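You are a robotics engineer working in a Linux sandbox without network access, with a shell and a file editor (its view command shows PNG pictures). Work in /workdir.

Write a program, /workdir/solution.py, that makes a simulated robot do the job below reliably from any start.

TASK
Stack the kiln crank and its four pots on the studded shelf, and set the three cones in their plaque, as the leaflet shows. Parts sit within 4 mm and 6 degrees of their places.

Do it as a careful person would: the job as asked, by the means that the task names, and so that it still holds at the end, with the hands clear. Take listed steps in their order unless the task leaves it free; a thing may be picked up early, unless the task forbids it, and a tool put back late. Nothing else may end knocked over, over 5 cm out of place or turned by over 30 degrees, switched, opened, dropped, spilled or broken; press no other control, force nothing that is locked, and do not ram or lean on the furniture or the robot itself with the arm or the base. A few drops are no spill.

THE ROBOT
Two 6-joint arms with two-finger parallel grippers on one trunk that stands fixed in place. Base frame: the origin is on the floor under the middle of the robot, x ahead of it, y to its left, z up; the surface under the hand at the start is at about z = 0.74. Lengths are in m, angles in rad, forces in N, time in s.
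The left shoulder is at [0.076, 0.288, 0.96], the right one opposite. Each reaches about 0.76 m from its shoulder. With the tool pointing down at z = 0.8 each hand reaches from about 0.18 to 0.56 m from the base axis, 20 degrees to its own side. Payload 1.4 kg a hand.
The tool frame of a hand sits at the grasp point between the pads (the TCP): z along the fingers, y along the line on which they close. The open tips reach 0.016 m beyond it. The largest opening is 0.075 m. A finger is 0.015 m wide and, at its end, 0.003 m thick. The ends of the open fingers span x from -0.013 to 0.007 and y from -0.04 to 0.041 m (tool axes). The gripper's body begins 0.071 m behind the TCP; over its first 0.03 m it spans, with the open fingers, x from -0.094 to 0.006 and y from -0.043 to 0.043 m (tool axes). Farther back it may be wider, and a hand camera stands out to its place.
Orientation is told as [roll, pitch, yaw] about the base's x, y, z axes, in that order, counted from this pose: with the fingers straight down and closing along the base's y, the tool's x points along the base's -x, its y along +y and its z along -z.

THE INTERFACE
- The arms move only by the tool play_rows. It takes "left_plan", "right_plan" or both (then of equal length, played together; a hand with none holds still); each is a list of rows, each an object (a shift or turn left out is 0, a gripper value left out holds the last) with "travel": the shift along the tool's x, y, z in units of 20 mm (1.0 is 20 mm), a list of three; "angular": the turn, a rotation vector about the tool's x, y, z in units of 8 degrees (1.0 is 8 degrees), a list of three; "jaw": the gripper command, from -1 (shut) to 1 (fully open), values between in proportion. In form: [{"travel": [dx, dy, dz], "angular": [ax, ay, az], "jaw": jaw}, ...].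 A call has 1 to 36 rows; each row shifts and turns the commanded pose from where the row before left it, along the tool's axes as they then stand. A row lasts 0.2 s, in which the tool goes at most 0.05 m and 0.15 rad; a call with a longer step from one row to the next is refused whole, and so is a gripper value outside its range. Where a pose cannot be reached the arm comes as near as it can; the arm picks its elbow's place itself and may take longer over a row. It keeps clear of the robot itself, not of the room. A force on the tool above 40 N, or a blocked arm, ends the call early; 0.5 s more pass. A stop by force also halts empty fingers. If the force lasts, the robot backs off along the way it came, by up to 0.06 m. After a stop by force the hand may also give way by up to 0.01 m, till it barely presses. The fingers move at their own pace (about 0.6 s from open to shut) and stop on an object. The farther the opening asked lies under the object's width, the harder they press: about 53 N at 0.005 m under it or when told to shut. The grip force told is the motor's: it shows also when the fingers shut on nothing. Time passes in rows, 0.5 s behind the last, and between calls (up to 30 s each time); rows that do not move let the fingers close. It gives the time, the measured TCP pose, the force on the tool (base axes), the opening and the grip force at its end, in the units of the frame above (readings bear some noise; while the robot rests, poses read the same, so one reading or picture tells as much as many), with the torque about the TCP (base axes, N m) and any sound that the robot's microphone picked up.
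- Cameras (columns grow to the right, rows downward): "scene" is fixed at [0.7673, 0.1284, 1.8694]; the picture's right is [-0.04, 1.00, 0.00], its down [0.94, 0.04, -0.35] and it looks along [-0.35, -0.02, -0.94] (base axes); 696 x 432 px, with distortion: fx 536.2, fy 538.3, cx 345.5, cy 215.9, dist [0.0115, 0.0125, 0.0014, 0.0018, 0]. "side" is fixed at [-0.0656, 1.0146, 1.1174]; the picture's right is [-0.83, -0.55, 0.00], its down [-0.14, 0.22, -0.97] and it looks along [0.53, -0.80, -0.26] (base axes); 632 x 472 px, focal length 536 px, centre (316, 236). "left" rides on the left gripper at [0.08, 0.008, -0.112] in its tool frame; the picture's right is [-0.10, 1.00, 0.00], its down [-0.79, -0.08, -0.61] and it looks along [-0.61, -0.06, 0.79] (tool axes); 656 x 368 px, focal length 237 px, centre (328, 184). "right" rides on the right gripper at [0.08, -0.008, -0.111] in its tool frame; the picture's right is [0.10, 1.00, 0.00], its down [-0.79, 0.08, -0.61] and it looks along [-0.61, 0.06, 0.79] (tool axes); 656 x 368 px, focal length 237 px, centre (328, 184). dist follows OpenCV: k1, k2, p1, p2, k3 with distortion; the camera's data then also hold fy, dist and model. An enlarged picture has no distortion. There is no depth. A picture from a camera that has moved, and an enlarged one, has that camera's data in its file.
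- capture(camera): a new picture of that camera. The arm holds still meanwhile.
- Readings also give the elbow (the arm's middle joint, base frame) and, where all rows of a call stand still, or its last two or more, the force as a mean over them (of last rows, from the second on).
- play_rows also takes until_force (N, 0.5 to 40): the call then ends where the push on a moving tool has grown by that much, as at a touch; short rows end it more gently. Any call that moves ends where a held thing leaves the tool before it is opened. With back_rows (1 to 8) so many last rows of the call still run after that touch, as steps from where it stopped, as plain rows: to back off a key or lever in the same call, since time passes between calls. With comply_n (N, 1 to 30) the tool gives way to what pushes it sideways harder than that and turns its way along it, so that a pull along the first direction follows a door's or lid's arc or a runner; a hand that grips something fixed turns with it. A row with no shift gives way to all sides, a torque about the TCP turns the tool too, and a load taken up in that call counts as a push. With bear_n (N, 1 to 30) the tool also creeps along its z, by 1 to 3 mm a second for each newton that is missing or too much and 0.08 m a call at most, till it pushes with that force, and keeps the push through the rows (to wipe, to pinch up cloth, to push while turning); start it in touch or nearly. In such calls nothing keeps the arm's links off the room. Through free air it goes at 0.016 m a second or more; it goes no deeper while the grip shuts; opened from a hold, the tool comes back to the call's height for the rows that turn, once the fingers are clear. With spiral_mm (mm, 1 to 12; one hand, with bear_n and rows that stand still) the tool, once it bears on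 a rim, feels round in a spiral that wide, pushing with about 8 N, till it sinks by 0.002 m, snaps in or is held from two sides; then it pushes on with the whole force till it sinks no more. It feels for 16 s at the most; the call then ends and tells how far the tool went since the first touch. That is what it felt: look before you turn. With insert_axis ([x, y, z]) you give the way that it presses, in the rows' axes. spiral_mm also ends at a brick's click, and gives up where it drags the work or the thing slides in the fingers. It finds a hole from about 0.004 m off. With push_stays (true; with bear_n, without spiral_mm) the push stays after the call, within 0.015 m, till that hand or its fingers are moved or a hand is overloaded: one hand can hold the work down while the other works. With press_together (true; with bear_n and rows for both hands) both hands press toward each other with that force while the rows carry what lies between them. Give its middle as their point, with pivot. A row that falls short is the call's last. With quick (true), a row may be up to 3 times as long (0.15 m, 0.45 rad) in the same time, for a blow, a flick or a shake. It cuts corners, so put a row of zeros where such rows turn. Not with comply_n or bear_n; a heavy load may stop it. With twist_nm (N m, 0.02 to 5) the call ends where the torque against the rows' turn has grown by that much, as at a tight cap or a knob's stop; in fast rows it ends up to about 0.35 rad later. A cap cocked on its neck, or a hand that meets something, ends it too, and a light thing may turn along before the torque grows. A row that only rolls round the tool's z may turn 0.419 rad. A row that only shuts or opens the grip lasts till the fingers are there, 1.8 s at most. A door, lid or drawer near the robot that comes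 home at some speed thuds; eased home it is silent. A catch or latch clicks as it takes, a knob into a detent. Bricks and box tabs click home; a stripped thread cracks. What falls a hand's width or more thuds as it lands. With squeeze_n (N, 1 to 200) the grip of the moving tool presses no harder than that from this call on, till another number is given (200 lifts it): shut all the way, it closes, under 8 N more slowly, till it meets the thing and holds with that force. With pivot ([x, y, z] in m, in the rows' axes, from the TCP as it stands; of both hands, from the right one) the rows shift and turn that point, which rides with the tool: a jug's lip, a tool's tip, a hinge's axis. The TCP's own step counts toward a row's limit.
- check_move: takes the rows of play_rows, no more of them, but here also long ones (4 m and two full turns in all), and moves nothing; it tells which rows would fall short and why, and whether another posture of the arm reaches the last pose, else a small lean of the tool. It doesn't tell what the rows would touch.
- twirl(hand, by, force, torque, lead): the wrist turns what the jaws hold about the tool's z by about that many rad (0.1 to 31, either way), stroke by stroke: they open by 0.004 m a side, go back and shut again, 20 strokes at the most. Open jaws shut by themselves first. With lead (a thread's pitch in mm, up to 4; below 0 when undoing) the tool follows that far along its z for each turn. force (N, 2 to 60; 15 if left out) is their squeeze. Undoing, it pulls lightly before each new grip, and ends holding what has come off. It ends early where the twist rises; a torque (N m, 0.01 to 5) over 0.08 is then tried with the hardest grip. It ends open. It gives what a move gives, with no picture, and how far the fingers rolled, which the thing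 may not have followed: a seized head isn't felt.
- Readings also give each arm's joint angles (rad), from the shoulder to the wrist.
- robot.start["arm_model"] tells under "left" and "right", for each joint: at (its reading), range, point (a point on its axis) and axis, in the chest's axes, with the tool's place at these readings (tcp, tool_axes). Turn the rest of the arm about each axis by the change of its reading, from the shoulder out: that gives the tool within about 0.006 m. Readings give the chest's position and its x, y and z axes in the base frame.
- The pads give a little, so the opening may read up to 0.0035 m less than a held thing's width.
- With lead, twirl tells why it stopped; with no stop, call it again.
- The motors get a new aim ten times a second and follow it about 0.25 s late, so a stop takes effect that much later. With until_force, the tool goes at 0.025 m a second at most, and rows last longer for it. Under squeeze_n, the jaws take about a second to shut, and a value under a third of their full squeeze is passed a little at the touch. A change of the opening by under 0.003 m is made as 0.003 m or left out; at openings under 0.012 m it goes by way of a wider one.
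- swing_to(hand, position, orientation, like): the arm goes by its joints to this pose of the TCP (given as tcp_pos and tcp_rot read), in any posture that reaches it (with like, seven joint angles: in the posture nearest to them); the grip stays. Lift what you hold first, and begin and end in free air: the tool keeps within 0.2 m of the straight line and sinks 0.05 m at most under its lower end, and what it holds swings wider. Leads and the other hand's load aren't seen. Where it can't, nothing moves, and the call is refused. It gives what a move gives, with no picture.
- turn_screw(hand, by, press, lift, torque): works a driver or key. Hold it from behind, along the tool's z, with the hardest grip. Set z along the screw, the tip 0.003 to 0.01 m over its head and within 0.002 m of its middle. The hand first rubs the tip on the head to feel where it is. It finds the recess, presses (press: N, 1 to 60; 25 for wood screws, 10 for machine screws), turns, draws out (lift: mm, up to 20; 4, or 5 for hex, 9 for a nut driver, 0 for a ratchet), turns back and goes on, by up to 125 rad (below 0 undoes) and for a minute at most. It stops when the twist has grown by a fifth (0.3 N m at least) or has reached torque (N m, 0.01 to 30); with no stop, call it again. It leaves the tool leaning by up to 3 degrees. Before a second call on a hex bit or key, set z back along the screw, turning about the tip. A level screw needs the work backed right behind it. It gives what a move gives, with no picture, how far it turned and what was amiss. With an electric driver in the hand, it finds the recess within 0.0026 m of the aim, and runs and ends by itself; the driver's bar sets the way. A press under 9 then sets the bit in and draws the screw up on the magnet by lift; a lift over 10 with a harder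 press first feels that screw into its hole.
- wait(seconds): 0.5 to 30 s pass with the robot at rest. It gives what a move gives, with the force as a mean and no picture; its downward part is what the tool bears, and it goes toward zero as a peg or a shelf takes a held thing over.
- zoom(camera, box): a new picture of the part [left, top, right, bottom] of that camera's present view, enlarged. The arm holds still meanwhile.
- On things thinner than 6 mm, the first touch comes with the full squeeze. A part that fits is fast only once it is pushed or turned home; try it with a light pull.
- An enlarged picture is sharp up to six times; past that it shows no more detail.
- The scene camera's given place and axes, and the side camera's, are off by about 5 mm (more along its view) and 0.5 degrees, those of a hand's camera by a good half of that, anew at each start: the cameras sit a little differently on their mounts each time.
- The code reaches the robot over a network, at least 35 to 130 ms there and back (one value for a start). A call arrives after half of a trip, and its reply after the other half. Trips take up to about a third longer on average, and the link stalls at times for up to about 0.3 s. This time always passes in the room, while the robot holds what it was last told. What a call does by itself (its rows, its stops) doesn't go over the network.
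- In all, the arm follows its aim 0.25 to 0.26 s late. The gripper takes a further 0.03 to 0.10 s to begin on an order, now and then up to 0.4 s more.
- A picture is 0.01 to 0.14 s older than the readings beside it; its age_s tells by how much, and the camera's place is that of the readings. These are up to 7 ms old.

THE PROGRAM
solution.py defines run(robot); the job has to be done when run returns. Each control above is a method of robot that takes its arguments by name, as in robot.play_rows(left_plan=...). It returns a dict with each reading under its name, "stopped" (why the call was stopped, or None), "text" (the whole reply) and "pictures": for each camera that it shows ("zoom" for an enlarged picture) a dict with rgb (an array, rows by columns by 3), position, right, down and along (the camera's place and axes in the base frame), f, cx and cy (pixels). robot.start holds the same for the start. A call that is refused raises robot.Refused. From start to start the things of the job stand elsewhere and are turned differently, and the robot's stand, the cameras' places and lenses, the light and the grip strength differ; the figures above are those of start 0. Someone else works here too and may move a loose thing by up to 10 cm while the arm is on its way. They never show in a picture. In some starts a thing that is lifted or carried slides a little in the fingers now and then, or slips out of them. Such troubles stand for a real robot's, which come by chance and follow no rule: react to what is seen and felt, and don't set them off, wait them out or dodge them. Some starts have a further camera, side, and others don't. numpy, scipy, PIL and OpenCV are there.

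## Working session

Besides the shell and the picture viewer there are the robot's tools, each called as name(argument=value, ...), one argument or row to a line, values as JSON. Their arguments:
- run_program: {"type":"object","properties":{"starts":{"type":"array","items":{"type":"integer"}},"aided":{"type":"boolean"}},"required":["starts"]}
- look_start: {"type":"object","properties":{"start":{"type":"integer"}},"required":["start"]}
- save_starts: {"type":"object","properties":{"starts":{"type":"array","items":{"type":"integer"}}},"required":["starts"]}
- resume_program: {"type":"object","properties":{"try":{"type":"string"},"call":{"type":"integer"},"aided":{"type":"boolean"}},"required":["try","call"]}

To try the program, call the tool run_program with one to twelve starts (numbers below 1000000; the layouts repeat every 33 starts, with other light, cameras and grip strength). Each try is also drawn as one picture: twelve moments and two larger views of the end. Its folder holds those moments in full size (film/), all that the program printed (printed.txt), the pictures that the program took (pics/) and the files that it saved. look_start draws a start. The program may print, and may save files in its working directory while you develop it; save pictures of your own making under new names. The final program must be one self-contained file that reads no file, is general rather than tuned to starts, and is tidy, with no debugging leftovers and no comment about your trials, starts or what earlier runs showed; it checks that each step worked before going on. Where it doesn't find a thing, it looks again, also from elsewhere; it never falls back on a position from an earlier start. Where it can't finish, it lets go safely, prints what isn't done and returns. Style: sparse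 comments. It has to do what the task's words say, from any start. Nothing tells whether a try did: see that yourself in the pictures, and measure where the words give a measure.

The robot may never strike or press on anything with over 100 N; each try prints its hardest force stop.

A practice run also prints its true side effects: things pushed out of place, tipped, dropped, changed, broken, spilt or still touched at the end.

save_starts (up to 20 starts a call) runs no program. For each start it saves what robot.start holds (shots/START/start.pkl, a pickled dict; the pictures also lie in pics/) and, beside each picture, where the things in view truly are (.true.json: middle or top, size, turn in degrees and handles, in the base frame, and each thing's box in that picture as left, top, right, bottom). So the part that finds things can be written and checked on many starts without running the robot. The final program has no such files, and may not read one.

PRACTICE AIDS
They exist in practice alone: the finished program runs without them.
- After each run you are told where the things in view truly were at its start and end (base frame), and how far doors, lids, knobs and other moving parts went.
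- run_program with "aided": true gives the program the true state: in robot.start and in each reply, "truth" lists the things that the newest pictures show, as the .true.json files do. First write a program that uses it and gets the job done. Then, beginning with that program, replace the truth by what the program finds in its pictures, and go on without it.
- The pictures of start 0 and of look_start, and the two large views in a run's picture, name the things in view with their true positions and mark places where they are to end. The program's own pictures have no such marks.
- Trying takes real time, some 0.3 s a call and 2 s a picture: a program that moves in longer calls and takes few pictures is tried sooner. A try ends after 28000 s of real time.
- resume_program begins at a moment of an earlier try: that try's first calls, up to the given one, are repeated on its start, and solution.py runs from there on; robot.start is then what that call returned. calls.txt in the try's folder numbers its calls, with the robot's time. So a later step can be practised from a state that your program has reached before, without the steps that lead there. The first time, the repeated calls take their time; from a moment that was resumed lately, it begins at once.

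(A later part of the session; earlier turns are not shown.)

```bash
cd /workdir; cat src/kin.py src/shapes.py
```

```text
import math
import numpy as np
import cv2
from scipy.spatial import ConvexHull
from scipy.spatial.distance import cdist
from scipy.spatial.transform import Rotation

R0 = np.diag([-1.0, 1.0, -1.0])
UP = np.array([0.0, 0.0, 1.0])
SIDE = {'left': 1.0, 'right': -1.0}
UPPER, FORE, BEND, WRIST, SHOULDER = 0.264, 0.25224, 0.24017, 0.074, 0.02
TO_WRIST = np.array([-0.044, 0.0, -0.1663])
LOW = np.array([-2.5, -1.535, 0.035, -1.535, -1.535, -2.059])
HIGH = np.array([2.5, 2.059, 3.054, 1.535, 1.535, 2.059])


def about(axis, angle):
    R = np.zeros(np.shape(angle) + (3, 3))
    i, j = (axis + 1) % 3, (axis + 2) % 3
    R[..., axis, axis] = 1
    R[..., i, i] = R[..., j, j] = np.cos(angle)
    R[..., j, i] = np.sin(angle)
    R[..., i, j] = -R[..., j, i]
    return R


def rx(angle):
    return about(0, angle)


def ry(angle):
    return about(1, angle)


def rz(angle):
    return about(2, angle)


def exp(v):
    return cv2.Rodrigues(np.asarray(v, float))[0]


def log(R):
    return Rotation.from_matrix(R).as_rotvec()


def unit(v):
    return v / np.linalg.norm(v)


def wrap(a, period=2 * math.pi):
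    return (a + period / 2) % period - period / 2


def tool_rot(yaw, tilt=0.0, roll=0.0):
    """Tool axes with the fingers leaning toward yaw by tilt."""
    return rz(yaw) @ ry(-tilt) @ rx(roll) @ R0


def read_rot(rpy):
    return rz(rpy[2]) @ ry(rpy[1]) @ rx(rpy[0]) @ R0


def arm_root(hand):
    return np.array([0.06, 0.3 * SIDE[hand], 0.96])


def chain(hand, q):
    """Joint points, joint axes, tool place and tool axes at the six joint angles (or at many sets of them)."""
    az, a, b, c, sway, roll = np.moveaxis(q, -1, 0)
    A = rz(az)
    out, across = A[..., 0], A[..., 1]
    root = arm_root(hand) + 0 * out
    shoulder = root + SHOULDER * out
    elbow = shoulder + UPPER * (A @ ry(a))[..., 2]
    wrist = elbow + FORE * (A @ ry(a + b - BEND))[..., 2]
    B = A @ ry(a + b + c - math.pi)
    centre = wrist - WRIST * B[..., 2]
    C = B @ rx(sway)
    R = C @ rz(roll) @ R0
    points = np.array([root, shoulder, elbow, wrist, centre, centre])
    axes = np.array([A[..., 2], across, across, across, B[..., 0], C[..., 2]])
    return points, axes, centre - R @ TO_WRIST, R


def fk(hand, q):
    return chain(hand, q)[2:]


def jacobian(hand, q):
    points, axes, p, _ = chain(hand, q)
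    return np.vstack([np.cross(axes, p - points).T, axes.T])


def ik(hand, p, R):
    """Joint angles for tool poses (elbow up); not a number where one is too far."""
    x, y, z = np.moveaxis(p + R @ TO_WRIST - arm_root(hand), -1, 0)
    az = np.arctan2(y, x)
    M = rz(-az) @ R @ R0
    lean = np.arctan2(M[..., 0, 2], M[..., 2, 2])
    sway = -np.arcsin(np.clip(M[..., 1, 2], -1, 1))
    roll = np.arctan2(M[..., 1, 0], M[..., 1, 1])
    u = np.hypot(x, y) - SHOULDER + WRIST * np.sin(lean)
    v = z + WRIST * np.cos(lean)
    c = (u * u + v * v - UPPER ** 2 - FORE ** 2) / (2 * UPPER * FORE)
    e = np.arccos(np.where(np.abs(c) < 1, c, np.nan))
    a = np.arctan2(u, v) - np.arctan2(FORE * np.sin(e), UPPER + FORE * np.cos(e))
    return np.stack([az, a, e + BEND, lean + math.pi - a - e - BEND, sway, roll], -1)


def within(q, margin):
    return ((q > LOW + margin) & (q < HIGH - margin)).all(-1)


def read_joints(hand, reply):
    j, s = reply[hand + '_joint angles'], SIDE[hand]
    return np.array([-s * j[0], j[1], j[3], j[4], s * (j[5] - math.pi / 2), s * j[6]])
from kin import *

TABLE = 0.74
PAINT = 0.0013  # the table's coat hides this much of what stands on it
STEP = 0.0006
RING = 0.072
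PLATE = 0.012
THIRDS = [math.pi / 2 + k * 2 * math.pi / 3 for k in range(3)]
STUDS = [RING * np.array([math.cos(a), math.sin(a), 0.0]) for a in THIRDS]
FINGER = [(0.0163, -0.0055, 0.0027), (-0.012, -0.029, 0.0075), (-0.058, -0.094, 0.029), (-0.068, -0.094, 0.029)]
FINGER_EDGES = [(0.0052, 0.0027, 0.0163), (0.0056, 0.0075, -0.0117), (0.0055, 0.0236, -0.05), (0.0039, 0.0004, 0.0164),
                (-0.0072, -0.0002, 0.0135), (-0.0434, 0.0015, -0.0288)]


def polygon(r, n, turn=0.0, at=(0.0, 0.0)):
    a = turn + np.arange(n) * 2 * math.pi / n
    return np.c_[np.cos(a), np.sin(a)] * r + np.asarray(at)[:2]


def oblong(hx, hy, at=(0.0, 0.0), turn=0.0):
    corners = np.array([[hx, hy], [-hx, hy], [-hx, -hy], [hx, -hy]])
    return corners @ rz(turn)[:2, :2].T + np.asarray(at)[:2]


def lifted(xy, z):
    return np.c_[xy, np.full(len(xy), z)]


class Solid:
    """The convex hull of some points, as planes."""

    def __init__(self, corners):
        self.corners = np.asarray(corners, float)
        planes = ConvexHull(self.corners).equations
        self.planes = planes[np.unique(planes.round(5), axis=0, return_index=True)[1]]
        self.middle = (self.corners.min(0) + self.corners.max(0)) / 2
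        self.radius = np.linalg.norm(self.corners - self.middle, axis=1).max()

    def depth(self, pts):
        """Distance outside (a lower bound near corners), negative inside."""
        return (self.planes[:, :3] @ pts.T + self.planes[:, 3:]).max(0)

    def hides(self, eye, pts, grow):
        """Which sight lines from eye to pts pass through the solid."""
        ray = pts - eye
        length = np.linalg.norm(ray, axis=1)
        along = np.clip(ray @ (self.middle - eye) / length ** 2, 0, 1)
        near = np.linalg.norm(eye + along[:, None] * ray - self.middle, axis=1) < self.radius + 0.005
        if near.any():
            start = self.planes[:, :3] @ eye + self.planes[:, 3] - grow
            rate = ray[near] @ self.planes[:, :3].T
            t = -start / np.where(np.abs(rate) < 1e-12, 1e-12, rate)
            enter = np.maximum(np.where(rate < 0, t, -1e9).max(1), 0)
            leave = np.minimum(np.where(rate >= 0, t, 1e9).min(1), 1)
            near[near] = enter < leave
        return near


class Shape:
    """Edges, turned walls and convex solids of a part, in its own frame (origin under its middle)."""

    def __init__(self):
        self.rows, self.walls, self.balls, self.solids = [], [], [], []

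    def line(self, a, b, ink=0.0, trim=0.0):
        a, b = np.asarray(a, float), np.asarray(b, float)
        length, d = np.linalg.norm(b - a), unit(b - a)
        s = np.arange(trim + STEP / 2, length - trim, STEP)[:, None]
        self.rows.append(np.c_[a + s * d, np.tile(d, (len(s), 1)), np.full(len(s), ink)])

    def outline(self, xy, z, ink=0.0, trim=0.001):
        pts = lifted(xy, z)
        for a, b in zip(pts, np.roll(pts, -1, 0)):
            self.line(a, b, ink, trim)

    def arc(self, at, z, r, first=0.0, last=2 * math.pi, ink=0.0):
        a = np.arange(first, last, STEP / r)
        c, s = np.cos(a), np.sin(a)
        self.rows.append(np.c_[at[0] + r * c, at[1] + r * s, 0 * a + z, -s, c, 0 * a, 0 * a + ink])

    def prism(self, xy, z0, z1, top=None):
        self.solids.append(Solid(np.vstack([lifted(xy, z0), lifted(xy if top is None else top, z1)])))

    def turned(self, at, z0, z1, r0, r1):
        self.walls.append((at[0], at[1], z0, z1, r0, r1))
        self.prism(polygon(r0, 14, 0, at), z0, z1, polygon(r1, 14, 0, at))

    def slab(self, hx, hy, height, corner, at=(0.0, 0.0), dip=0.0):
        inner = oblong(hx - corner, hy - corner, at)
        for z in (0.0, height):
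            self.outline(oblong(hx, hy, at), z, trim=corner)
        for k, c in enumerate(inner):
            self.arc(c, height, corner, k * math.pi / 2, (k + 1) * math.pi / 2)
        self.prism(np.vstack([polygon(corner, 8, 0, c) for c in inner]), 0, height - dip)

    def peg(self, at, z0, z1, z2, r, tip):
        self.turned(at, z0, z1, r, r)
        self.turned(at, z1, z2, r, tip)
        self.arc(at, z0, r)
        self.arc(at, z2, tip)

    def done(self):
        self.edges = np.vstack(self.rows)
        self.corners = np.vstack([s.corners for s in self.solids])
        self.height = self.corners[:, 2].max()
        self.radius = np.hypot(*self.corners[:, :2].T).max()
        self.cover = ball_cover(self)
        return self

    def contours(self, eye):
        """Edge samples (point, tangent, ink width), with the outlines of round walls as seen from eye."""
        rows = [self.edges]
        for x, y, z0, z1, r0, r1 in self.walls:
            z = np.arange(z0 + STEP / 2, z1, STEP)
            slope = (r1 - r0) / (z1 - z0)
            r = r0 + slope * (z - z0)
            c = (r0 + slope * (eye[2] - z0)) / max(math.hypot(eye[0] - x, eye[1] - y), 1e-6)
            for sign in (1, -1) if abs(c) < 1 else ():
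                a = math.atan2(eye[1] - y, eye[0] - x) + sign * math.acos(c)
                d = unit(np.array([slope * math.cos(a), slope * math.sin(a), 1.0]))
                rows.append(np.c_[x + r * math.cos(a), y + r * math.sin(a), z, np.tile(d, (len(z), 1)), 0 * z])
        for z, r, squash, z0, z1 in self.balls:
            scale = np.array([r, r, r * squash])
            e = (eye - z * UP) / scale
            u = unit(np.cross(e, [0.3, 0.2, 0.1]))
            v = unit(np.cross(e, u))
            a = np.arange(0, 2 * math.pi, STEP / r)[:, None]
            pts = (e / (e @ e) + math.sqrt(1 - 1 / (e @ e)) * (np.cos(a) * u + np.sin(a) * v)) * scale + z * UP
            tan = (np.cos(a) * v - np.sin(a) * u) * scale / r
            rows.append(np.c_[pts, tan, 0 * a][(pts[:, 2] > z0) & (pts[:, 2] < z1)])
        return np.vstack(rows)


def make_shelf(hx=0.1, hy=0.113, shift=-0.0222, top=0.016, circle=0.0314, ring=RING, place=-0.1025, px=0.0494, py=0.0183,
               r=0.0053, tip=0.003, z1=0.0037, z2=0.0082):
    s = Shape()
    s.slab(hx, hy, top, 0.008, (0, shift))
    s.arc((0, 0), top, circle, ink=0.001)
    s.outline(oblong(px, py, (0, place)), top, ink=0.001, trim=0.002)
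    for at in STUDS:
        s.peg(at * ring / RING, top, top + z1, top + z2, r, tip)
    return s.done()


def make_pillar(body, r=0.0123, peg=0.0054, tip=0.003, z1=0.0156, z2=0.0204):
    s = Shape()
    s.turned((0, 0), 0, body, r, r)
    s.arc((0, 0), 0, r)
    s.arc((0, 0), body, r)
    s.peg((0, 0), body, body + z1, body + z2, peg, tip)
    return s.done()


def make_pot(height, r, inner):
    s = Shape()
    s.turned((0, 0), 0, height, r, r)
    for z, radius in ((0, r), (height, r), (height, inner)):
        s.arc((0, 0), z, radius)
    return s.done()


def make_bowl(height=0.0418, r=0.028, middle=0.0233, squash=1.03, rim=0.0212, inner=0.019):
    s = Shape()
    s.balls.append((middle, r, squash, 0.002, height - 0.001))
    s.arc((0, 0), height, inner)
    s.arc((0, 0), height, rim)
    levels = np.linspace(0, height, 6)
    radii = r * np.sqrt(np.clip(1 - ((levels - middle) / (r * squash)) ** 2, 0.1, 1))
    s.solids.append(Solid(np.vstack([lifted(polygon(a, 12), z) for z, a in zip(levels, radii)])))
    return s.done()


def make_setter(top=PLATE, hub=0.0309, half=0.011, eye=0.0153, hole=0.0066, ring=RING):
    s = Shape()
    s.prism(polygon(hub, 20), 0, top)
    gap, neck = math.asin(half / hub) + 0.04, math.asin(half / eye) + 0.08
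    for a, at in zip(THIRDS, STUDS):
        at = at * ring / RING
        s.prism(oblong(ring / 2, half, at / 2, a), 0, top)
        s.prism(polygon(eye, 14, 0, at), 0, top)
        s.arc(at, top, hole)
        for z in (0, top):
            s.arc((0, 0), z, hub, a + gap, a + 2 * math.pi / 3 - gap)
            s.arc(at, z, eye, a - math.pi + neck, a + math.pi - neck)
            for y in (half, -half):
                s.line(rz(a) @ [hub, y, z], rz(a) @ [ring - 0.0115, y, z])
    return s.done()


def make_holder(hx, hy, top, pitch, socket, shift=0.002):
    s = Shape()
    s.slab(hx, hy, top, 0.003, dip=0.0008)
    for k in (-1, 0, 1):
        s.outline(polygon(socket, 3, -math.pi / 2, (k * pitch, shift)), top - 0.0008)
    return s.done()


def make_cone(height=0.06, foot=0.0086, tip=0.0038):
    s = Shape()
    low, high = polygon(foot, 3, -math.pi / 2), polygon(tip, 3, -math.pi / 2)
    s.prism(low, 0, height, high)
    s.outline(low, 0)
    s.outline(high, height, trim=0.0005)
    for a, b in zip(lifted(low, 0), lifted(high, height)):
        s.line(a, b)
    return s.done()


def finger_corners(width, side, rows):
    return np.array([(x, side * (width / 2 + t), z) for x, t, z in rows])


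def make_finger_edges(width):
    s = Shape()
    for side in (-1, 1):
        c = finger_corners(width, side, FINGER_EDGES)
        for a, b in ((0, 1), (1, 2), (3, 4), (4, 5)):
            s.line(c[a], c[b], trim=0.002)
        s.line(c[0], c[3], trim=0.0006)
    s.edges = np.vstack(s.rows)
    return s


def make_gripper(width):
    s = Shape()
    for side in (-1, 1):
        levels = [finger_corners(width, side, [(x, t, z) for x in (far, 0.0056) for t in (0, thick)])
                  for z, far, thick in FINGER]
        s.solids += [Solid(np.vstack(levels[:2])), Solid(np.vstack(levels[1:]))]
    s.prism(oblong(0.05, 0.046, (-0.044, 0)), -0.09, -0.062)
    return s


def ball_cover(shape):
    """Small balls over a part, in its own frame."""
    pts = np.vstack([s.corners * [1, 1, k] + s.middle * UP * (1 - k) for s in shape.solids for k in (1, 0.33)])
    pts = np.vstack([pts, shape.edges[::20, :3]])
    pts = pts[np.unique(np.round(pts / [0.01, 0.01, 0.004]), axis=0, return_index=True)[1]]
    return np.c_[pts, np.full(len(pts), 0.001)]


class Body:
    """A shape at a pose in the room."""

    def __init__(self, kind, shape, p, R=None):
        self.kind, self.shape = kind, shape
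        self.p, self.R = np.array(p, float), np.eye(3) if R is None else np.array(R, float)

    @property
    def yaw(self):
        return math.atan2(self.R[1, 0], self.R[0, 0])

    def at(self, local):
        return np.asarray(local) @ self.R.T + self.p

    def local(self, pts):
        return (np.asarray(pts) - self.p) @ self.R

    def copy(self, p=None, R=None):
        return Body(self.kind, self.shape, self.p if p is None else p, self.R if R is None else R)


SHAPES = {
    'shelf': make_shelf(), 'setter': make_setter(), 'tall': make_pillar(0.07), 'short': make_pillar(0.04),
    'blue': make_pot(0.056, 0.0269, 0.0226), 'pink': make_pot(0.03, 0.0279, 0.0237), 'yellow': make_bowl(),
    'plaque': make_holder(0.045, 0.015, 0.0153, 0.028, 0.01045), 'rack': make_holder(0.055, 0.02, 0.0156, 0.036, 0.0119),
    'red': make_cone(),
}
SHAPES.update(green=SHAPES['pink'], teal=SHAPES['red'], purple=SHAPES['red'])
```

```bash
cd /workdir; cat src/vision.py src/arm.py
```

```text
from shapes import *


def lookup(image, uv):
    """Bilinear values of an image at an array of pixel places."""
    flat = uv.reshape(-1, 2).astype(np.float32)
    count = len(flat)
    if count == 0:
        return np.zeros(uv.shape[:-1] + image.shape[2:], np.float32)
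    flat = np.vstack([flat, np.zeros((-count % 1024, 2), np.float32)]).reshape(-1, 1024, 2)
    out = cv2.remap(image, flat, None, cv2.INTER_LINEAR, borderMode=cv2.BORDER_REPLICATE)
    return out.reshape((-1,) + image.shape[2:])[:count].reshape(uv.shape[:-1] + image.shape[2:])


class Eye:
    """A camera pose; R holds the picture's right, down and along as columns."""

    def __init__(self, p, R):
        self.p, self.R = np.array(p, float), np.array(R, float)


def eye_of(picture):
    u, _, vt = np.linalg.svd(np.c_[picture['right'], picture['down'], picture['along']])
    return Eye(picture['position'], u @ vt)


class View:
    """One undistorted picture, taken from an eye."""

    def __init__(self, picture, eye):
        self.eye, self.f = eye, float(picture['f'])
        self.centre = np.array([picture['cx'], picture['cy']]) - 0.5
        self.rgb = np.ascontiguousarray(picture['rgb'][:, :, :3]).astype(np.float32)
        self.size = np.array(self.rgb.shape[1::-1])
        self.lab = cv2.cvtColor(cv2.GaussianBlur(self.rgb, (0, 0), 0.8) / 255, cv2.COLOR_RGB2Lab)
        self.maps = {}

    def pixels(self, c):
        return self.centre + self.f * c[..., :2] / np.maximum(c[..., 2:], 1e-3)

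    def project(self, pts):
        return self.pixels((np.asarray(pts) - self.eye.p) @ self.eye.R)

    def inside(self, uv, border=3):
        return ((uv > border) & (uv < self.size - 1 - border)).all(-1)

    def on_level(self, uv, z):
        d = np.c_[(np.atleast_2d(uv) - self.centre) / self.f, np.ones(len(np.atleast_2d(uv)))] @ self.eye.R.T
        return self.eye.p + d * ((z - self.eye.p[2]) / d[:, 2:])

    def tint(self):
        """Log colour ratios and brightness, against the table's."""
        if 'tint' not in self.maps:
            c = np.log(cv2.GaussianBlur(self.rgb, (0, 0), 0.8) + 12)
            tint = np.dstack([c[..., 0] - c[..., 1], c[..., 2] - c[..., 1], c[..., 1]])
            table, some = np.float32([-0.28, 0.17, 5.1]), tint[::4, ::4].reshape(-1, 3)
            for reach in (0.16, 0.08):
                near = some[(np.abs(some - table) < [reach, reach, 0.6]).all(1)]
                table = np.median(near, 0) if len(near) > 0.02 * len(some) else table
            self.maps['tint'] = tint - table
        return self.maps['tint']

    def edge_map(self, spread):
        """Edge strength in eight directions, stacked downward and smeared by some pixels."""
        spread = max(1, int(round(spread)))
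        if spread not in self.maps:
            gx, gy = (cv2.Sobel(self.lab, cv2.CV_32F, *d, scale=0.125) for d in ((1, 0), (0, 1)))
            xx, yy, xy = (gx * gx).sum(2), (gy * gy).sum(2), (gx * gy).sum(2)
            size, angle = np.sqrt(xx + yy), 0.5 * np.arctan2(2 * xy, xx - yy)
            size = size ** 2 / (size ** 2 + 9)
            disc = cv2.getStructuringElement(cv2.MORPH_ELLIPSE, (2 * (spread // 2) + 1,) * 2)
            layers = [size * np.cos(angle - k * math.pi / 8) ** 12 for k in range(8)]
            layers = np.array([cv2.GaussianBlur(cv2.dilate(a, disc), (0, 0), 0.6 * spread) for a in layers], np.float32)
            self.maps[spread] = np.vstack(layers - 0.7 * layers.mean(0))
        return self.maps[spread]


def hidden(eye, pts, blockers, owner=None):
    """Which points lie behind a body; the gripper's solids count a little larger than they are."""
    out = np.zeros(len(pts), bool)
    for b in blockers:
        e, local = b.local(eye.p), b.local(pts)
        grow = 0.001 if b.kind == 'gripper' else -0.00025
        for solid in b.shape.solids:
            out |= solid.hides(e, local, grow)
    return out


class Trace:
    """The edge samples of one body that one view should show."""

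    def __init__(self, view, body, blockers, gap=4.0):
        self.view, self.body = view, body
        rows = body.shape.contours(body.local(view.eye.p))
        self.pts, self.tan, self.ink = rows[:, :3], rows[:, 3:6], rows[:, 6]
        self.pts += np.clip(TABLE + PAINT - body.at(self.pts)[:, 2:], 0, PAINT) * body.R[2]
        uv, _, depth, stretch = self.image()
        walked = np.floor(np.cumsum(np.minimum(stretch * STEP / gap, 1)))
        self.keep(view.inside(uv) & (depth > 0.03) & (np.diff(walked, prepend=-1) > 0))
        if len(self.pts):
            self.keep(~hidden(view.eye, body.at(self.pts), [body] + [b for b in blockers if b is not body]))

    def keep(self, mask):
        self.pts, self.tan, self.ink = self.pts[mask], self.tan[mask], self.ink[mask]

    def image(self):
        """Pixels, edge normals, depths and pixels per metre along the edge."""
        v = self.view
        c = (self.body.at(self.pts) - v.eye.p) @ v.eye.R
        t = self.tan @ self.body.R.T @ v.eye.R
        z = np.maximum(c[:, 2:], 1e-3)
        d = v.f * (t[:, :2] - c[:, :2] * t[:, 2:] / z) / z
        stretch = np.linalg.norm(d, axis=1) + 1e-9
        return v.pixels(c), np.c_[-d[:, 1], d[:, 0]] / stretch[:, None], c[:, 2], stretch

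    def match(self, reach):
        """Looks along each normal for the best edge (or ink line) within reach pixels."""
        uv, n, depth, _ = self.image()
        reach = int(math.ceil(reach))
        t = np.arange(-reach - 1, reach + 2.0)
        side = np.array([-1.5, 0, 1.5])[None, None, :, None] * np.c_[n[:, 1], -n[:, 0]][:, None, None]
        line = uv[:, None, None] + t[None, :, None, None] * n[:, None, None] + side
        half = np.where(self.ink > 0, self.ink * self.view.f / depth * 0.5 + 1.5, 0.75)
        off = half[:, None, None, None] * n[:, None, None]
        a, b = (lookup(self.view.lab, line + s * off).mean(2) for s in (1, -1))
        g = np.linalg.norm(a - b, axis=2) / 1.5
        inked = self.ink > 0
        if inked.any():
            mid = lookup(self.view.lab, line[inked]).mean(2)
            g[inked] = np.maximum((a[inked] + b[inked])[..., 0] / 2 - mid[..., 0], 0) / 2
        lo, mid, hi = g[:, :-2], g[:, 1:-1], g[:, 2:]
        worth = (mid >= lo) * (mid > hi) * mid / (mid + 4) * np.exp(-(t[1:-1] / reach) ** 2 * 1.2)
        k = worth.argmax(1)
        lo, mid, hi, worth = (x[np.arange(len(k)), k] for x in (lo, mid, hi, worth))
        shift = t[1:-1][k] + np.clip(0.5 * (lo - hi) / np.minimum(lo - 2 * mid + hi, -1e-6), -0.5, 0.5)
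        self.found, self.normal = uv + shift[:, None] * n, n
        self.weight = (worth > 0) * mid ** 2 / (mid ** 2 + 4)

    def misses(self):
        return ((self.found - self.view.project(self.body.at(self.pts))) * self.normal).sum(1)

    def slopes(self, about):
        """Change of each sample along its normal, in pixels, for a shift of the body and a turn about a point."""
        v, world = self.view, self.body.at(self.pts)
        c = (world - v.eye.p) @ v.eye.R
        g = np.c_[self.normal, -(self.normal * c[:, :2]).sum(1) / c[:, 2]] * (v.f / c[:, 2:]) @ v.eye.R.T
        return np.c_[g, np.cross(world - about, g)], c[:, 2]


def spread_of(shift=0.0, lift=0.0, lean=0.0, turn=0.0):
    """A square root of a pose covariance, with a column for each freedom."""
    sizes = np.array([shift, shift, lift, lean, lean, turn])
    return np.diag(sizes)[:, sizes > 0]


class Fit:
    """Moves an eye and some loose bodies, each within its spread, till their edges lie on the pictures' edges."""

    def __init__(self, views, bodies, loose, eye_spread, blockers=(), riders=(), gap=4.0):
        self.views, self.bodies, self.eye, self.gap = views, list(bodies), views[0].eye, gap
        self.blockers, self.riders = list(bodies) + list(blockers), list(riders)
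        self.spreads = [(self.eye, eye_spread)] + list(loose.items())
        self.slots, count = {}, 0
        for thing, spread in self.spreads:
            self.slots[thing] = (slice(count, count + spread.shape[1]), spread)
            count += spread.shape[1]
        self.x = np.zeros(count)
        self.home = {t: (t.p.copy(), t.R.copy()) for t in list(self.slots) + self.riders}
        self.trace()

    def trace(self):
        traces = (Trace(v, b, self.blockers, self.gap) for v in self.views for b in self.bodies)
        self.traces = [t for t in traces if len(t.pts)]

    def twist(self, thing):
        if thing not in self.slots:
            return np.zeros(6)
        part, spread = self.slots[thing]
        return spread @ self.x[part]

    def place(self):
        for thing, (p, R) in self.home.items():
            d = self.twist(thing)
            thing.p, thing.R = p + d[:3], exp(d[3:]) @ R
        p, R = self.home[self.eye]
        turn = self.eye.R @ R.T
        for b in self.riders:
            b.p, b.R = self.eye.p + turn @ (b.p - p), turn @ b.R

    def sweep(self, thing, twists, spread, bodies=None):
        """Tries many twists of the eye or of one body, keeps the best and returns its score."""
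        chosen = bodies or ([b for b in self.bodies if b not in self.riders] if thing is self.eye else [thing])
        turns = Rotation.from_rotvec(twists[:, 3:]).as_matrix().astype(np.float32)
        score, count = np.zeros(len(twists)), 1e-6
        traces = [t for t in self.traces if t.body in chosen]
        skip = 1 + sum(len(t.pts) for t in traces) * len(twists) // 2500000
        for t in traces:
            v, (_, n, _, _) = t.view, t.image()
            arm = (t.body.at(t.pts[::skip]) - thing.p).astype(np.float32)
            if thing is self.eye:
                c = (arm - twists[:, None, :3].astype(np.float32)) @ (turns @ v.eye.R.astype(np.float32))
            else:
                c = (arm @ turns.transpose(0, 2, 1) + (thing.p - v.eye.p + twists[:, None, :3])) @ v.eye.R
            uv = v.pixels(c)
            seen = v.inside(uv, 1)
            uv[..., 1] += np.round(np.arctan2(n[::skip, 1], n[::skip, 0]) * 8 / math.pi) % 8 * v.size[1]
            score += (lookup(v.edge_map(spread), uv * seen[..., None]) * seen).sum(1)
            count += len(arm)
        part, factor = self.slots[thing]
        steps = twists @ np.linalg.pinv(factor).T
        best = np.argmax(score / count - 0.002 * ((steps + self.x[part]) ** 2).sum(1))
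        self.x[part] += steps[best]
        self.place()
        self.trace()
        return score[best] / count

    def settle(self, reaches=(6, 4, 3, 2)):
        self.info = np.eye(len(self.x))
        for i, reach in enumerate(reaches):
            if i == len(reaches) - 2:
                self.trace()
            for t in self.traces:
                t.match(reach)
            for cut in (1.0, 0.6, 0.4):
                self.info, pull = np.eye(len(self.x)), -self.x
                for t in self.traces:
                    J = np.zeros((len(t.pts), len(self.x)))
                    slopes, depth = t.slopes(self.eye.p)
                    if t.body not in self.riders:
                        part, spread = self.slots[self.eye]
                        J[:, part] = -slopes @ spread
                    if t.body in self.slots:
                        part, spread = self.slots[t.body]
                        J[:, part] = t.slopes(t.body.p)[0] @ spread
                    r = t.misses()
                    w = t.weight / (1 + (r / (cut * reach)) ** 2) ** 2 / (1.5 + (0.0005 * t.view.f / depth) ** 2)
                    self.info += J.T @ (w[:, None] * J)
                    pull = pull + J.T @ (w * r)
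                self.x = self.x + np.linalg.solve(self.info, pull)
                self.place()
        return self

    def covariance(self, thing):
        part, spread = self.slots[thing]
        return spread @ np.linalg.inv(self.info)[part, part] @ spread.T

    def support(self, bodies=None):
        """The share of the edge samples that lie on a clear edge, and their number."""
        good, count = 0.0, 0
        for t in self.traces:
            if bodies is None or t.body in bodies:
                t.match(3)
                slack = 0.9 + 0.0002 * t.view.f / t.image()[2]
                good += (t.weight * (np.abs(t.misses()) < slack)).sum()
                count += len(t.pts)
        return good / max(count, 1), count


def grid(*axes):
    """All combinations of six (half range, step) pairs, as twists."""
    ticks = [np.arange(-round(a[0] / a[1]), round(a[0] / a[1]) + 1) * a[1] if a else np.zeros(1) for a in axes]
    return np.stack(np.meshgrid(*ticks, indexing='ij'), -1).reshape(-1, len(axes))
from vision import *

OPEN = 0.075
BLOCKS = {
    'zero': ([0] * 6, [0.025, 0.02, 0.02, 0.03, 0.03, 0.04]),
    'base': ([0] * 5, [0.015, 0.015, 0.008, 0.015, 0.015]),
    'mount': ([0] * 6, [0.003] * 3 + [0.005] * 3),
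    'sag': ([0.0007, 0.0006, 0.0045, 0.01], [0.0006, 0.0006, 0.003, 0.005]),
    'lash': ([0.0018, 0.0006, 0.0004, 0.0004, 0.0004, 0.0005], [0.0008] + [0.0003] * 5),
    'rest': ([0] * 6, [0.0006] * 3 + [0.0012] * 3),
}
ENDS = np.cumsum([0] + [len(m) for m, _ in BLOCKS.values()])
PART = {name: slice(a, b) for name, a, b in zip(BLOCKS, ENDS, ENDS[1:])}
MEANS, SIZES = (np.concatenate(column).astype(float) for column in zip(*BLOCKS.values()))
JITTER = np.array([0.0003] * 3 + [0.0007] * 3)


class Trouble(Exception):
    """A step did not work."""


def weight_torques(points, axes, p, R):
    masses = [(1.4, (points[1] + points[2]) / 2), (1.0, (points[2] + points[3]) / 2), (0.45, points[3]),
              (0.4, points[4] + 0.02 * R[:, 2]), (0.7, p + R @ [-0.044, 0, -0.09])]
    out = []
    for j in range(1, 5):
        moment = sum(m * (c - points[j]) for m, c in masses[j - 1:])
        out.append(9.81 * (moment[0] * axes[j][1] - moment[1] * axes[j][0]))
    return np.array(out)


def finger_balls():
    """Balls over one finger: x, distance from its pad, z and radius."""
    rows = []
    for z, far, r in ((0.0148, -0.007, 0.0015), (0.01, -0.013, 0.002), (0.004, -0.017, 0.0025), (-0.004, -0.023, 0.003),
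                      (-0.012, -0.03, 0.0045), (-0.022, -0.039, 0.0065), (-0.034, -0.052, 0.009), (-0.047, -0.072, 0.013),
                      (-0.06, -0.097, 0.017)):
        first, last = 0.007 - r + 0.1 * r, far + r
        rows += [(x, r, z, r) for x in np.linspace(first, last, 2 + int((first - last) / (0.004 + 1.2 * r)))]
    return np.array(rows)


PADS = finger_balls()
PALM = np.array([(x, y, -0.08, 0.016) for x in np.linspace(-0.084, -0.004, 5) for y in (-0.032, 0, 0.032)]
                + [(-0.08, 0, -0.103, 0.024), (-0.044, 0, -0.11, 0.037), (-0.044, 0, -0.14, 0.037)])
STICK = np.array([(x, 0.1 * x, -0.121, 0.011) for x in (0.01, 0.028, 0.046, 0.062)] + [(0.086, 0.008, -0.119, 0.022)])
HAND_BALLS = 2 * len(PADS) + len(PALM) + len(STICK)


def own_gap(hand, balls):
    """The gap between the hand and its own arm's foot and upper arm, for sets of balls."""
    foot = np.broadcast_to(np.r_[arm_root(hand) - 0.05 * UP, 0.055], (len(balls), 1, 4))
    mine = np.concatenate([foot, balls[:, HAND_BALLS + 11:HAND_BALLS + 16]], 1)[:, None]
    outer = balls[:, [0, len(PADS), HAND_BALLS - 1, HAND_BALLS - 3], None]
    return (np.linalg.norm(outer[..., :3] - mine[..., :3], axis=-1) - outer[..., 3] - mine[..., 3]).min((1, 2))


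def jaw_for(width):
    return float(np.clip(2 * width / OPEN - 1, -1, 1))


class Arm:
    """Moves one arm, and learns from its camera where the hand truly is (a Kalman filter over the arm's faults)."""

    def __init__(self, robot, hand):
        self.robot, self.hand = robot, hand
        self.x, self.P = MEANS.copy(), np.diag(SIZES ** 2)
        self.slack = np.zeros(6)
        self.q = read_joints(hand, robot.start)
        self.read(robot.start)
        self.aim, self.seen_at = self.q.copy(), self.q.copy()
        picture = robot.start['pictures'][hand]
        eye, (p, R) = eye_of(picture), fk(hand, self.q)
        self.lens = (float(picture['f']), np.array([picture['cx'], picture['cy']]), np.array(picture['rgb'].shape[1::-1]))
        self.camera = (R.T @ (eye.p - p), R.T @ eye.R)
        self.opening = self.width
        self.held = self.load = None

    def read(self, reply):
        q = read_joints(self.hand, reply)
        p, R = fk(self.hand, q)
        miss = np.r_[reply[self.hand + '_tcp_pos'] - p, log(read_rot(reply[self.hand + '_tcp_rot']) @ R.T)]
        w = np.array([8.0] * 3 + [1.0] * 3)
        J = jacobian(self.hand, q) * w[:, None]
        q = q + np.linalg.solve(J.T @ J + 0.3 * np.eye(6), J.T @ (miss * w))
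        self.take_up(q)
        self.refresh()
        self.width, self.squeeze = reply[self.hand + '_width'], reply[self.hand + '_finger_force']
        self.force = np.array(reply.get(self.hand + '_mean force', reply[self.hand + '_force']))

    def take_up(self, q):
        self.slack = np.clip(self.slack - (q - self.q) / (MEANS[PART['lash']] + 0.0005), -1, 1)
        self.q = q

    def bend(self, q, x):
        d = x[PART['zero']] + x[PART['lash']] * self.slack
        d[1:5] += x[PART['sag']] * weight_torques(*chain(self.hand, q))
        return d

    def frame(self, x):
        """The turn and shift from the arm's own frame to the room's."""
        base, root = x[PART['base']], arm_root(self.hand)
        turn = exp([base[3], base[4], 0.0])
        return turn, root + base[:3] - turn @ root

    def refresh(self):
        self.bent, self.stand = self.bend(self.q, self.x), self.frame(self.x)

    def pose(self, q):
        """The tool's pose at other readings, with the arm bent as it is now."""
        (p, R), (turn, shift) = fk(self.hand, q + self.bent), self.stand
        return turn @ p + shift, turn @ R

    def balls(self, q, width, loaded=False):
        """For many readings, the tool's places and balls over the hand and the arm."""
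        (_, shoulder, elbow, wrist, centre, _), axes, p, R = chain(self.hand, q + self.bent)
        hand = np.tile(np.vstack([PADS, PADS, PALM, STICK * [1, SIDE[self.hand], 1, 1]]), (len(q), 1, 1))
        hand[:, :2 * len(PADS), 1] += np.reshape(width, (-1, 1)) / 2
        hand[:, :len(PADS), 1] *= -1
        links = [centre + k * axes[4] for k in (0, 0.045, 0.078)] + [(centre + wrist) / 2]
        links += [*np.linspace(wrist, elbow, 7), *np.linspace(elbow, shoulder, 6)[1:]]
        pts = [hand[..., :3] @ R.swapaxes(1, 2) + p[:, None], np.stack(links, 1)]
        radii = [hand[0, :, 3], np.full(len(links), 0.045)]
        if loaded and self.held is not None:
            cover = self.held.shape.cover
            pts.append((cover[:, :3] @ self.load[1].T + self.load[0]) @ R.swapaxes(1, 2) + p[:, None])
            radii.append(cover[:, 3])
        turn, shift = self.stand
        pts = np.concatenate(pts, 1) @ turn.T + shift
        return p @ turn.T + shift, np.dstack([pts, np.tile(np.concatenate(radii), (len(q), 1))])

    def detours(self, q):
        """Postures over and behind one."""
        p, R = self.pose(q)
        back = unit((arm_root(self.hand) - p) * [1, 1, 0])
        moves = ((0.03, 0), (0.07, 0), (0.12, 0), (0.19, 0), (0.02, 0.06), (0.07, 0.07), (0.14, 0.08), (0.04, 0.14))
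        return [d for d in (self.rough_joints(p + up * UP + r * back, R) for up, r in moves) if within(d, 0.03)]

    def drawn_in(self, az, r, z, tilt):
        return self.rough_joints(arm_root(self.hand) * [1, 1, 0] + rz(az) @ [r, 0, z], tool_rot(az, tilt))

    def havens(self):
        """Postures near the arm's foot, to pass through."""
        found = (self.drawn_in(az, *rest) for az in np.arange(-1.6, 1.7, 0.4)
                 for rest in ((0.3, 0.9, 0.2), (0.42, 0.9, 0.4), (0.24, 1.0, 0.2), (0.38, 1.04, 0.6), (0.3, 1.18, 0.8)))
        return [q for q in found if within(q, 0.03)]

    def tool(self, x=None):
        x = self.x if x is None else x
        p, R = fk(self.hand, self.q + self.bend(self.q, x))
        (turn, shift), rest = self.frame(x), x[PART['rest']]
        return turn @ p + shift + rest[:3], exp(rest[3:]) @ turn @ R

    def lens_pose(self, x=None):
        """The camera's pose in the tool's frame."""
        mount = (self.x if x is None else x)[PART['mount']]
        return self.camera[0] + mount[:3], exp(mount[3:]) @ self.camera[1]

    def eye(self, x=None):
        (p, R), (at, axes) = self.tool(x), self.lens_pose(x)
        return Eye(p + R @ at, R @ axes)

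    def rough_joints(self, p, R):
        turn, shift = self.stand
        return ik(self.hand, (p - shift) @ turn, turn.T @ R) - self.bent

    def joints(self, p, R):
        """The readings at which the tool truly has this pose."""
        rest = self.x[PART['rest']]
        q = self.rough_joints(p - rest[:3], exp(-rest[3:]) @ R)
        if not within(q, -0.01):
            raise Trouble('a pose is out of reach')
        return q + self.bent - self.bend(q, self.x)

    def expect(self):
        """The camera pose that the model expects, a square root of its covariance, and its slopes."""
        keep, rest = math.exp(-np.abs(self.q - self.seen_at).max() / 0.4), PART['rest']
        self.seen_at = self.q.copy()
        self.x[rest] *= keep
        self.P[rest] *= keep
        self.P[:, rest] *= keep
        self.P[rest, rest] += np.diag((1 - keep ** 2) * SIZES[rest] ** 2)
        eye, J = self.eye(), []
        for step in np.eye(len(self.x)) * 1e-5:
            other = self.eye(self.x + step)
            J.append(np.r_[other.p - eye.p, log(other.R @ eye.R.T)] / 1e-5)
        J = np.array(J).T
        return eye, np.linalg.cholesky(J @ self.P @ J.T + np.diag(JITTER ** 2)), J

    def learn(self, J, root, twist, covariance):
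        S = root @ root.T
        gain = self.P @ J.T @ np.linalg.inv(S)
        self.x = self.x + gain @ twist
        self.P = self.P - gain @ (S - covariance) @ gain.T
        self.refresh()

    def play(self, path, width=None, hold=0, pace=1.0, **options):
        """Plays joint waypoints as rows; returns whether all of them ran."""
        if width is not None:
            self.opening = width
        poses, q = [fk(self.hand, self.aim)], self.aim
        for goal in path:
            (p0, A), (p1, B) = poses[-1], fk(self.hand, goal)
            size = max(np.abs(goal - q).max() / 0.1, np.linalg.norm(p1 - p0) / 0.035, np.linalg.norm(log(A.T @ B)) / 0.11)
            n = max(1, math.ceil(size / pace))
            poses += [fk(self.hand, q + (goal - q) * k / n) for k in range(1, n + 1)]
            q = goal
        rows = [{'travel': (A.T @ (p1 - p0) / 0.02).tolist(), 'angular': (np.degrees(log(A.T @ B)) / 8).tolist()}
                for (p0, A), (p1, B) in zip(poses, poses[1:])]
        rows += [{} for _ in range(hold)]
        if width is not None:
            rows[0]['jaw'] = jaw_for(width)
        for first in range(0, len(rows), 36):
            reply = self.robot.play_rows(**{self.hand + '_plan': rows[first:first + 36]}, **options)
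            if reply['stopped'] or any('out of reach' in key for key in reply):
                self.read(reply)
                self.aim = self.q.copy()
                return False
        for goal in path[:-1]:
            self.take_up(goal)
        self.read(reply)
        self.aim = q
        return True

    def grip(self, width, squeeze=200):
        return self.play([], width, hold=1, squeeze_n=squeeze)

    def shift(self, p, R, pace=0.5, **options):
        """A straight move to a true pose that carries the present lag of the joints along."""
        p0, A = self.tool()
        n = max(1, math.ceil(max(np.linalg.norm(p - p0) / 0.015, np.linalg.norm(log(R @ A.T)) / 0.05)))
        path = [self.joints(p0 + (p - p0) * k / n, exp(log(R @ A.T) * k / n) @ A) for k in range(1, n + 1)]
        lag = np.clip(self.aim - self.q, -0.03, 0.03)
        return self.play([np.clip(q + lag, LOW, HIGH) for q in path], pace=pace, **options)

    def settle(self, p, R, slack=0.0005, tries=8, point=(0, 0, 0), upright=0.001):
        """Nudges the command till a point of the tool stands where that pose puts it; returns the miss."""
        for left in range(tries, -1, -1):
            at, axes = self.tool()
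            miss = p + R @ point - at - axes @ point
            lean = np.linalg.norm(log(R @ axes.T))
            if left == 0 or (math.hypot(*miss[:2]) < slack and abs(miss[2]) < upright and lean < 0.008 + 8 * slack):
                return miss
            if not self.shift(p, R):
                raise Trouble('the arm was stopped')
```

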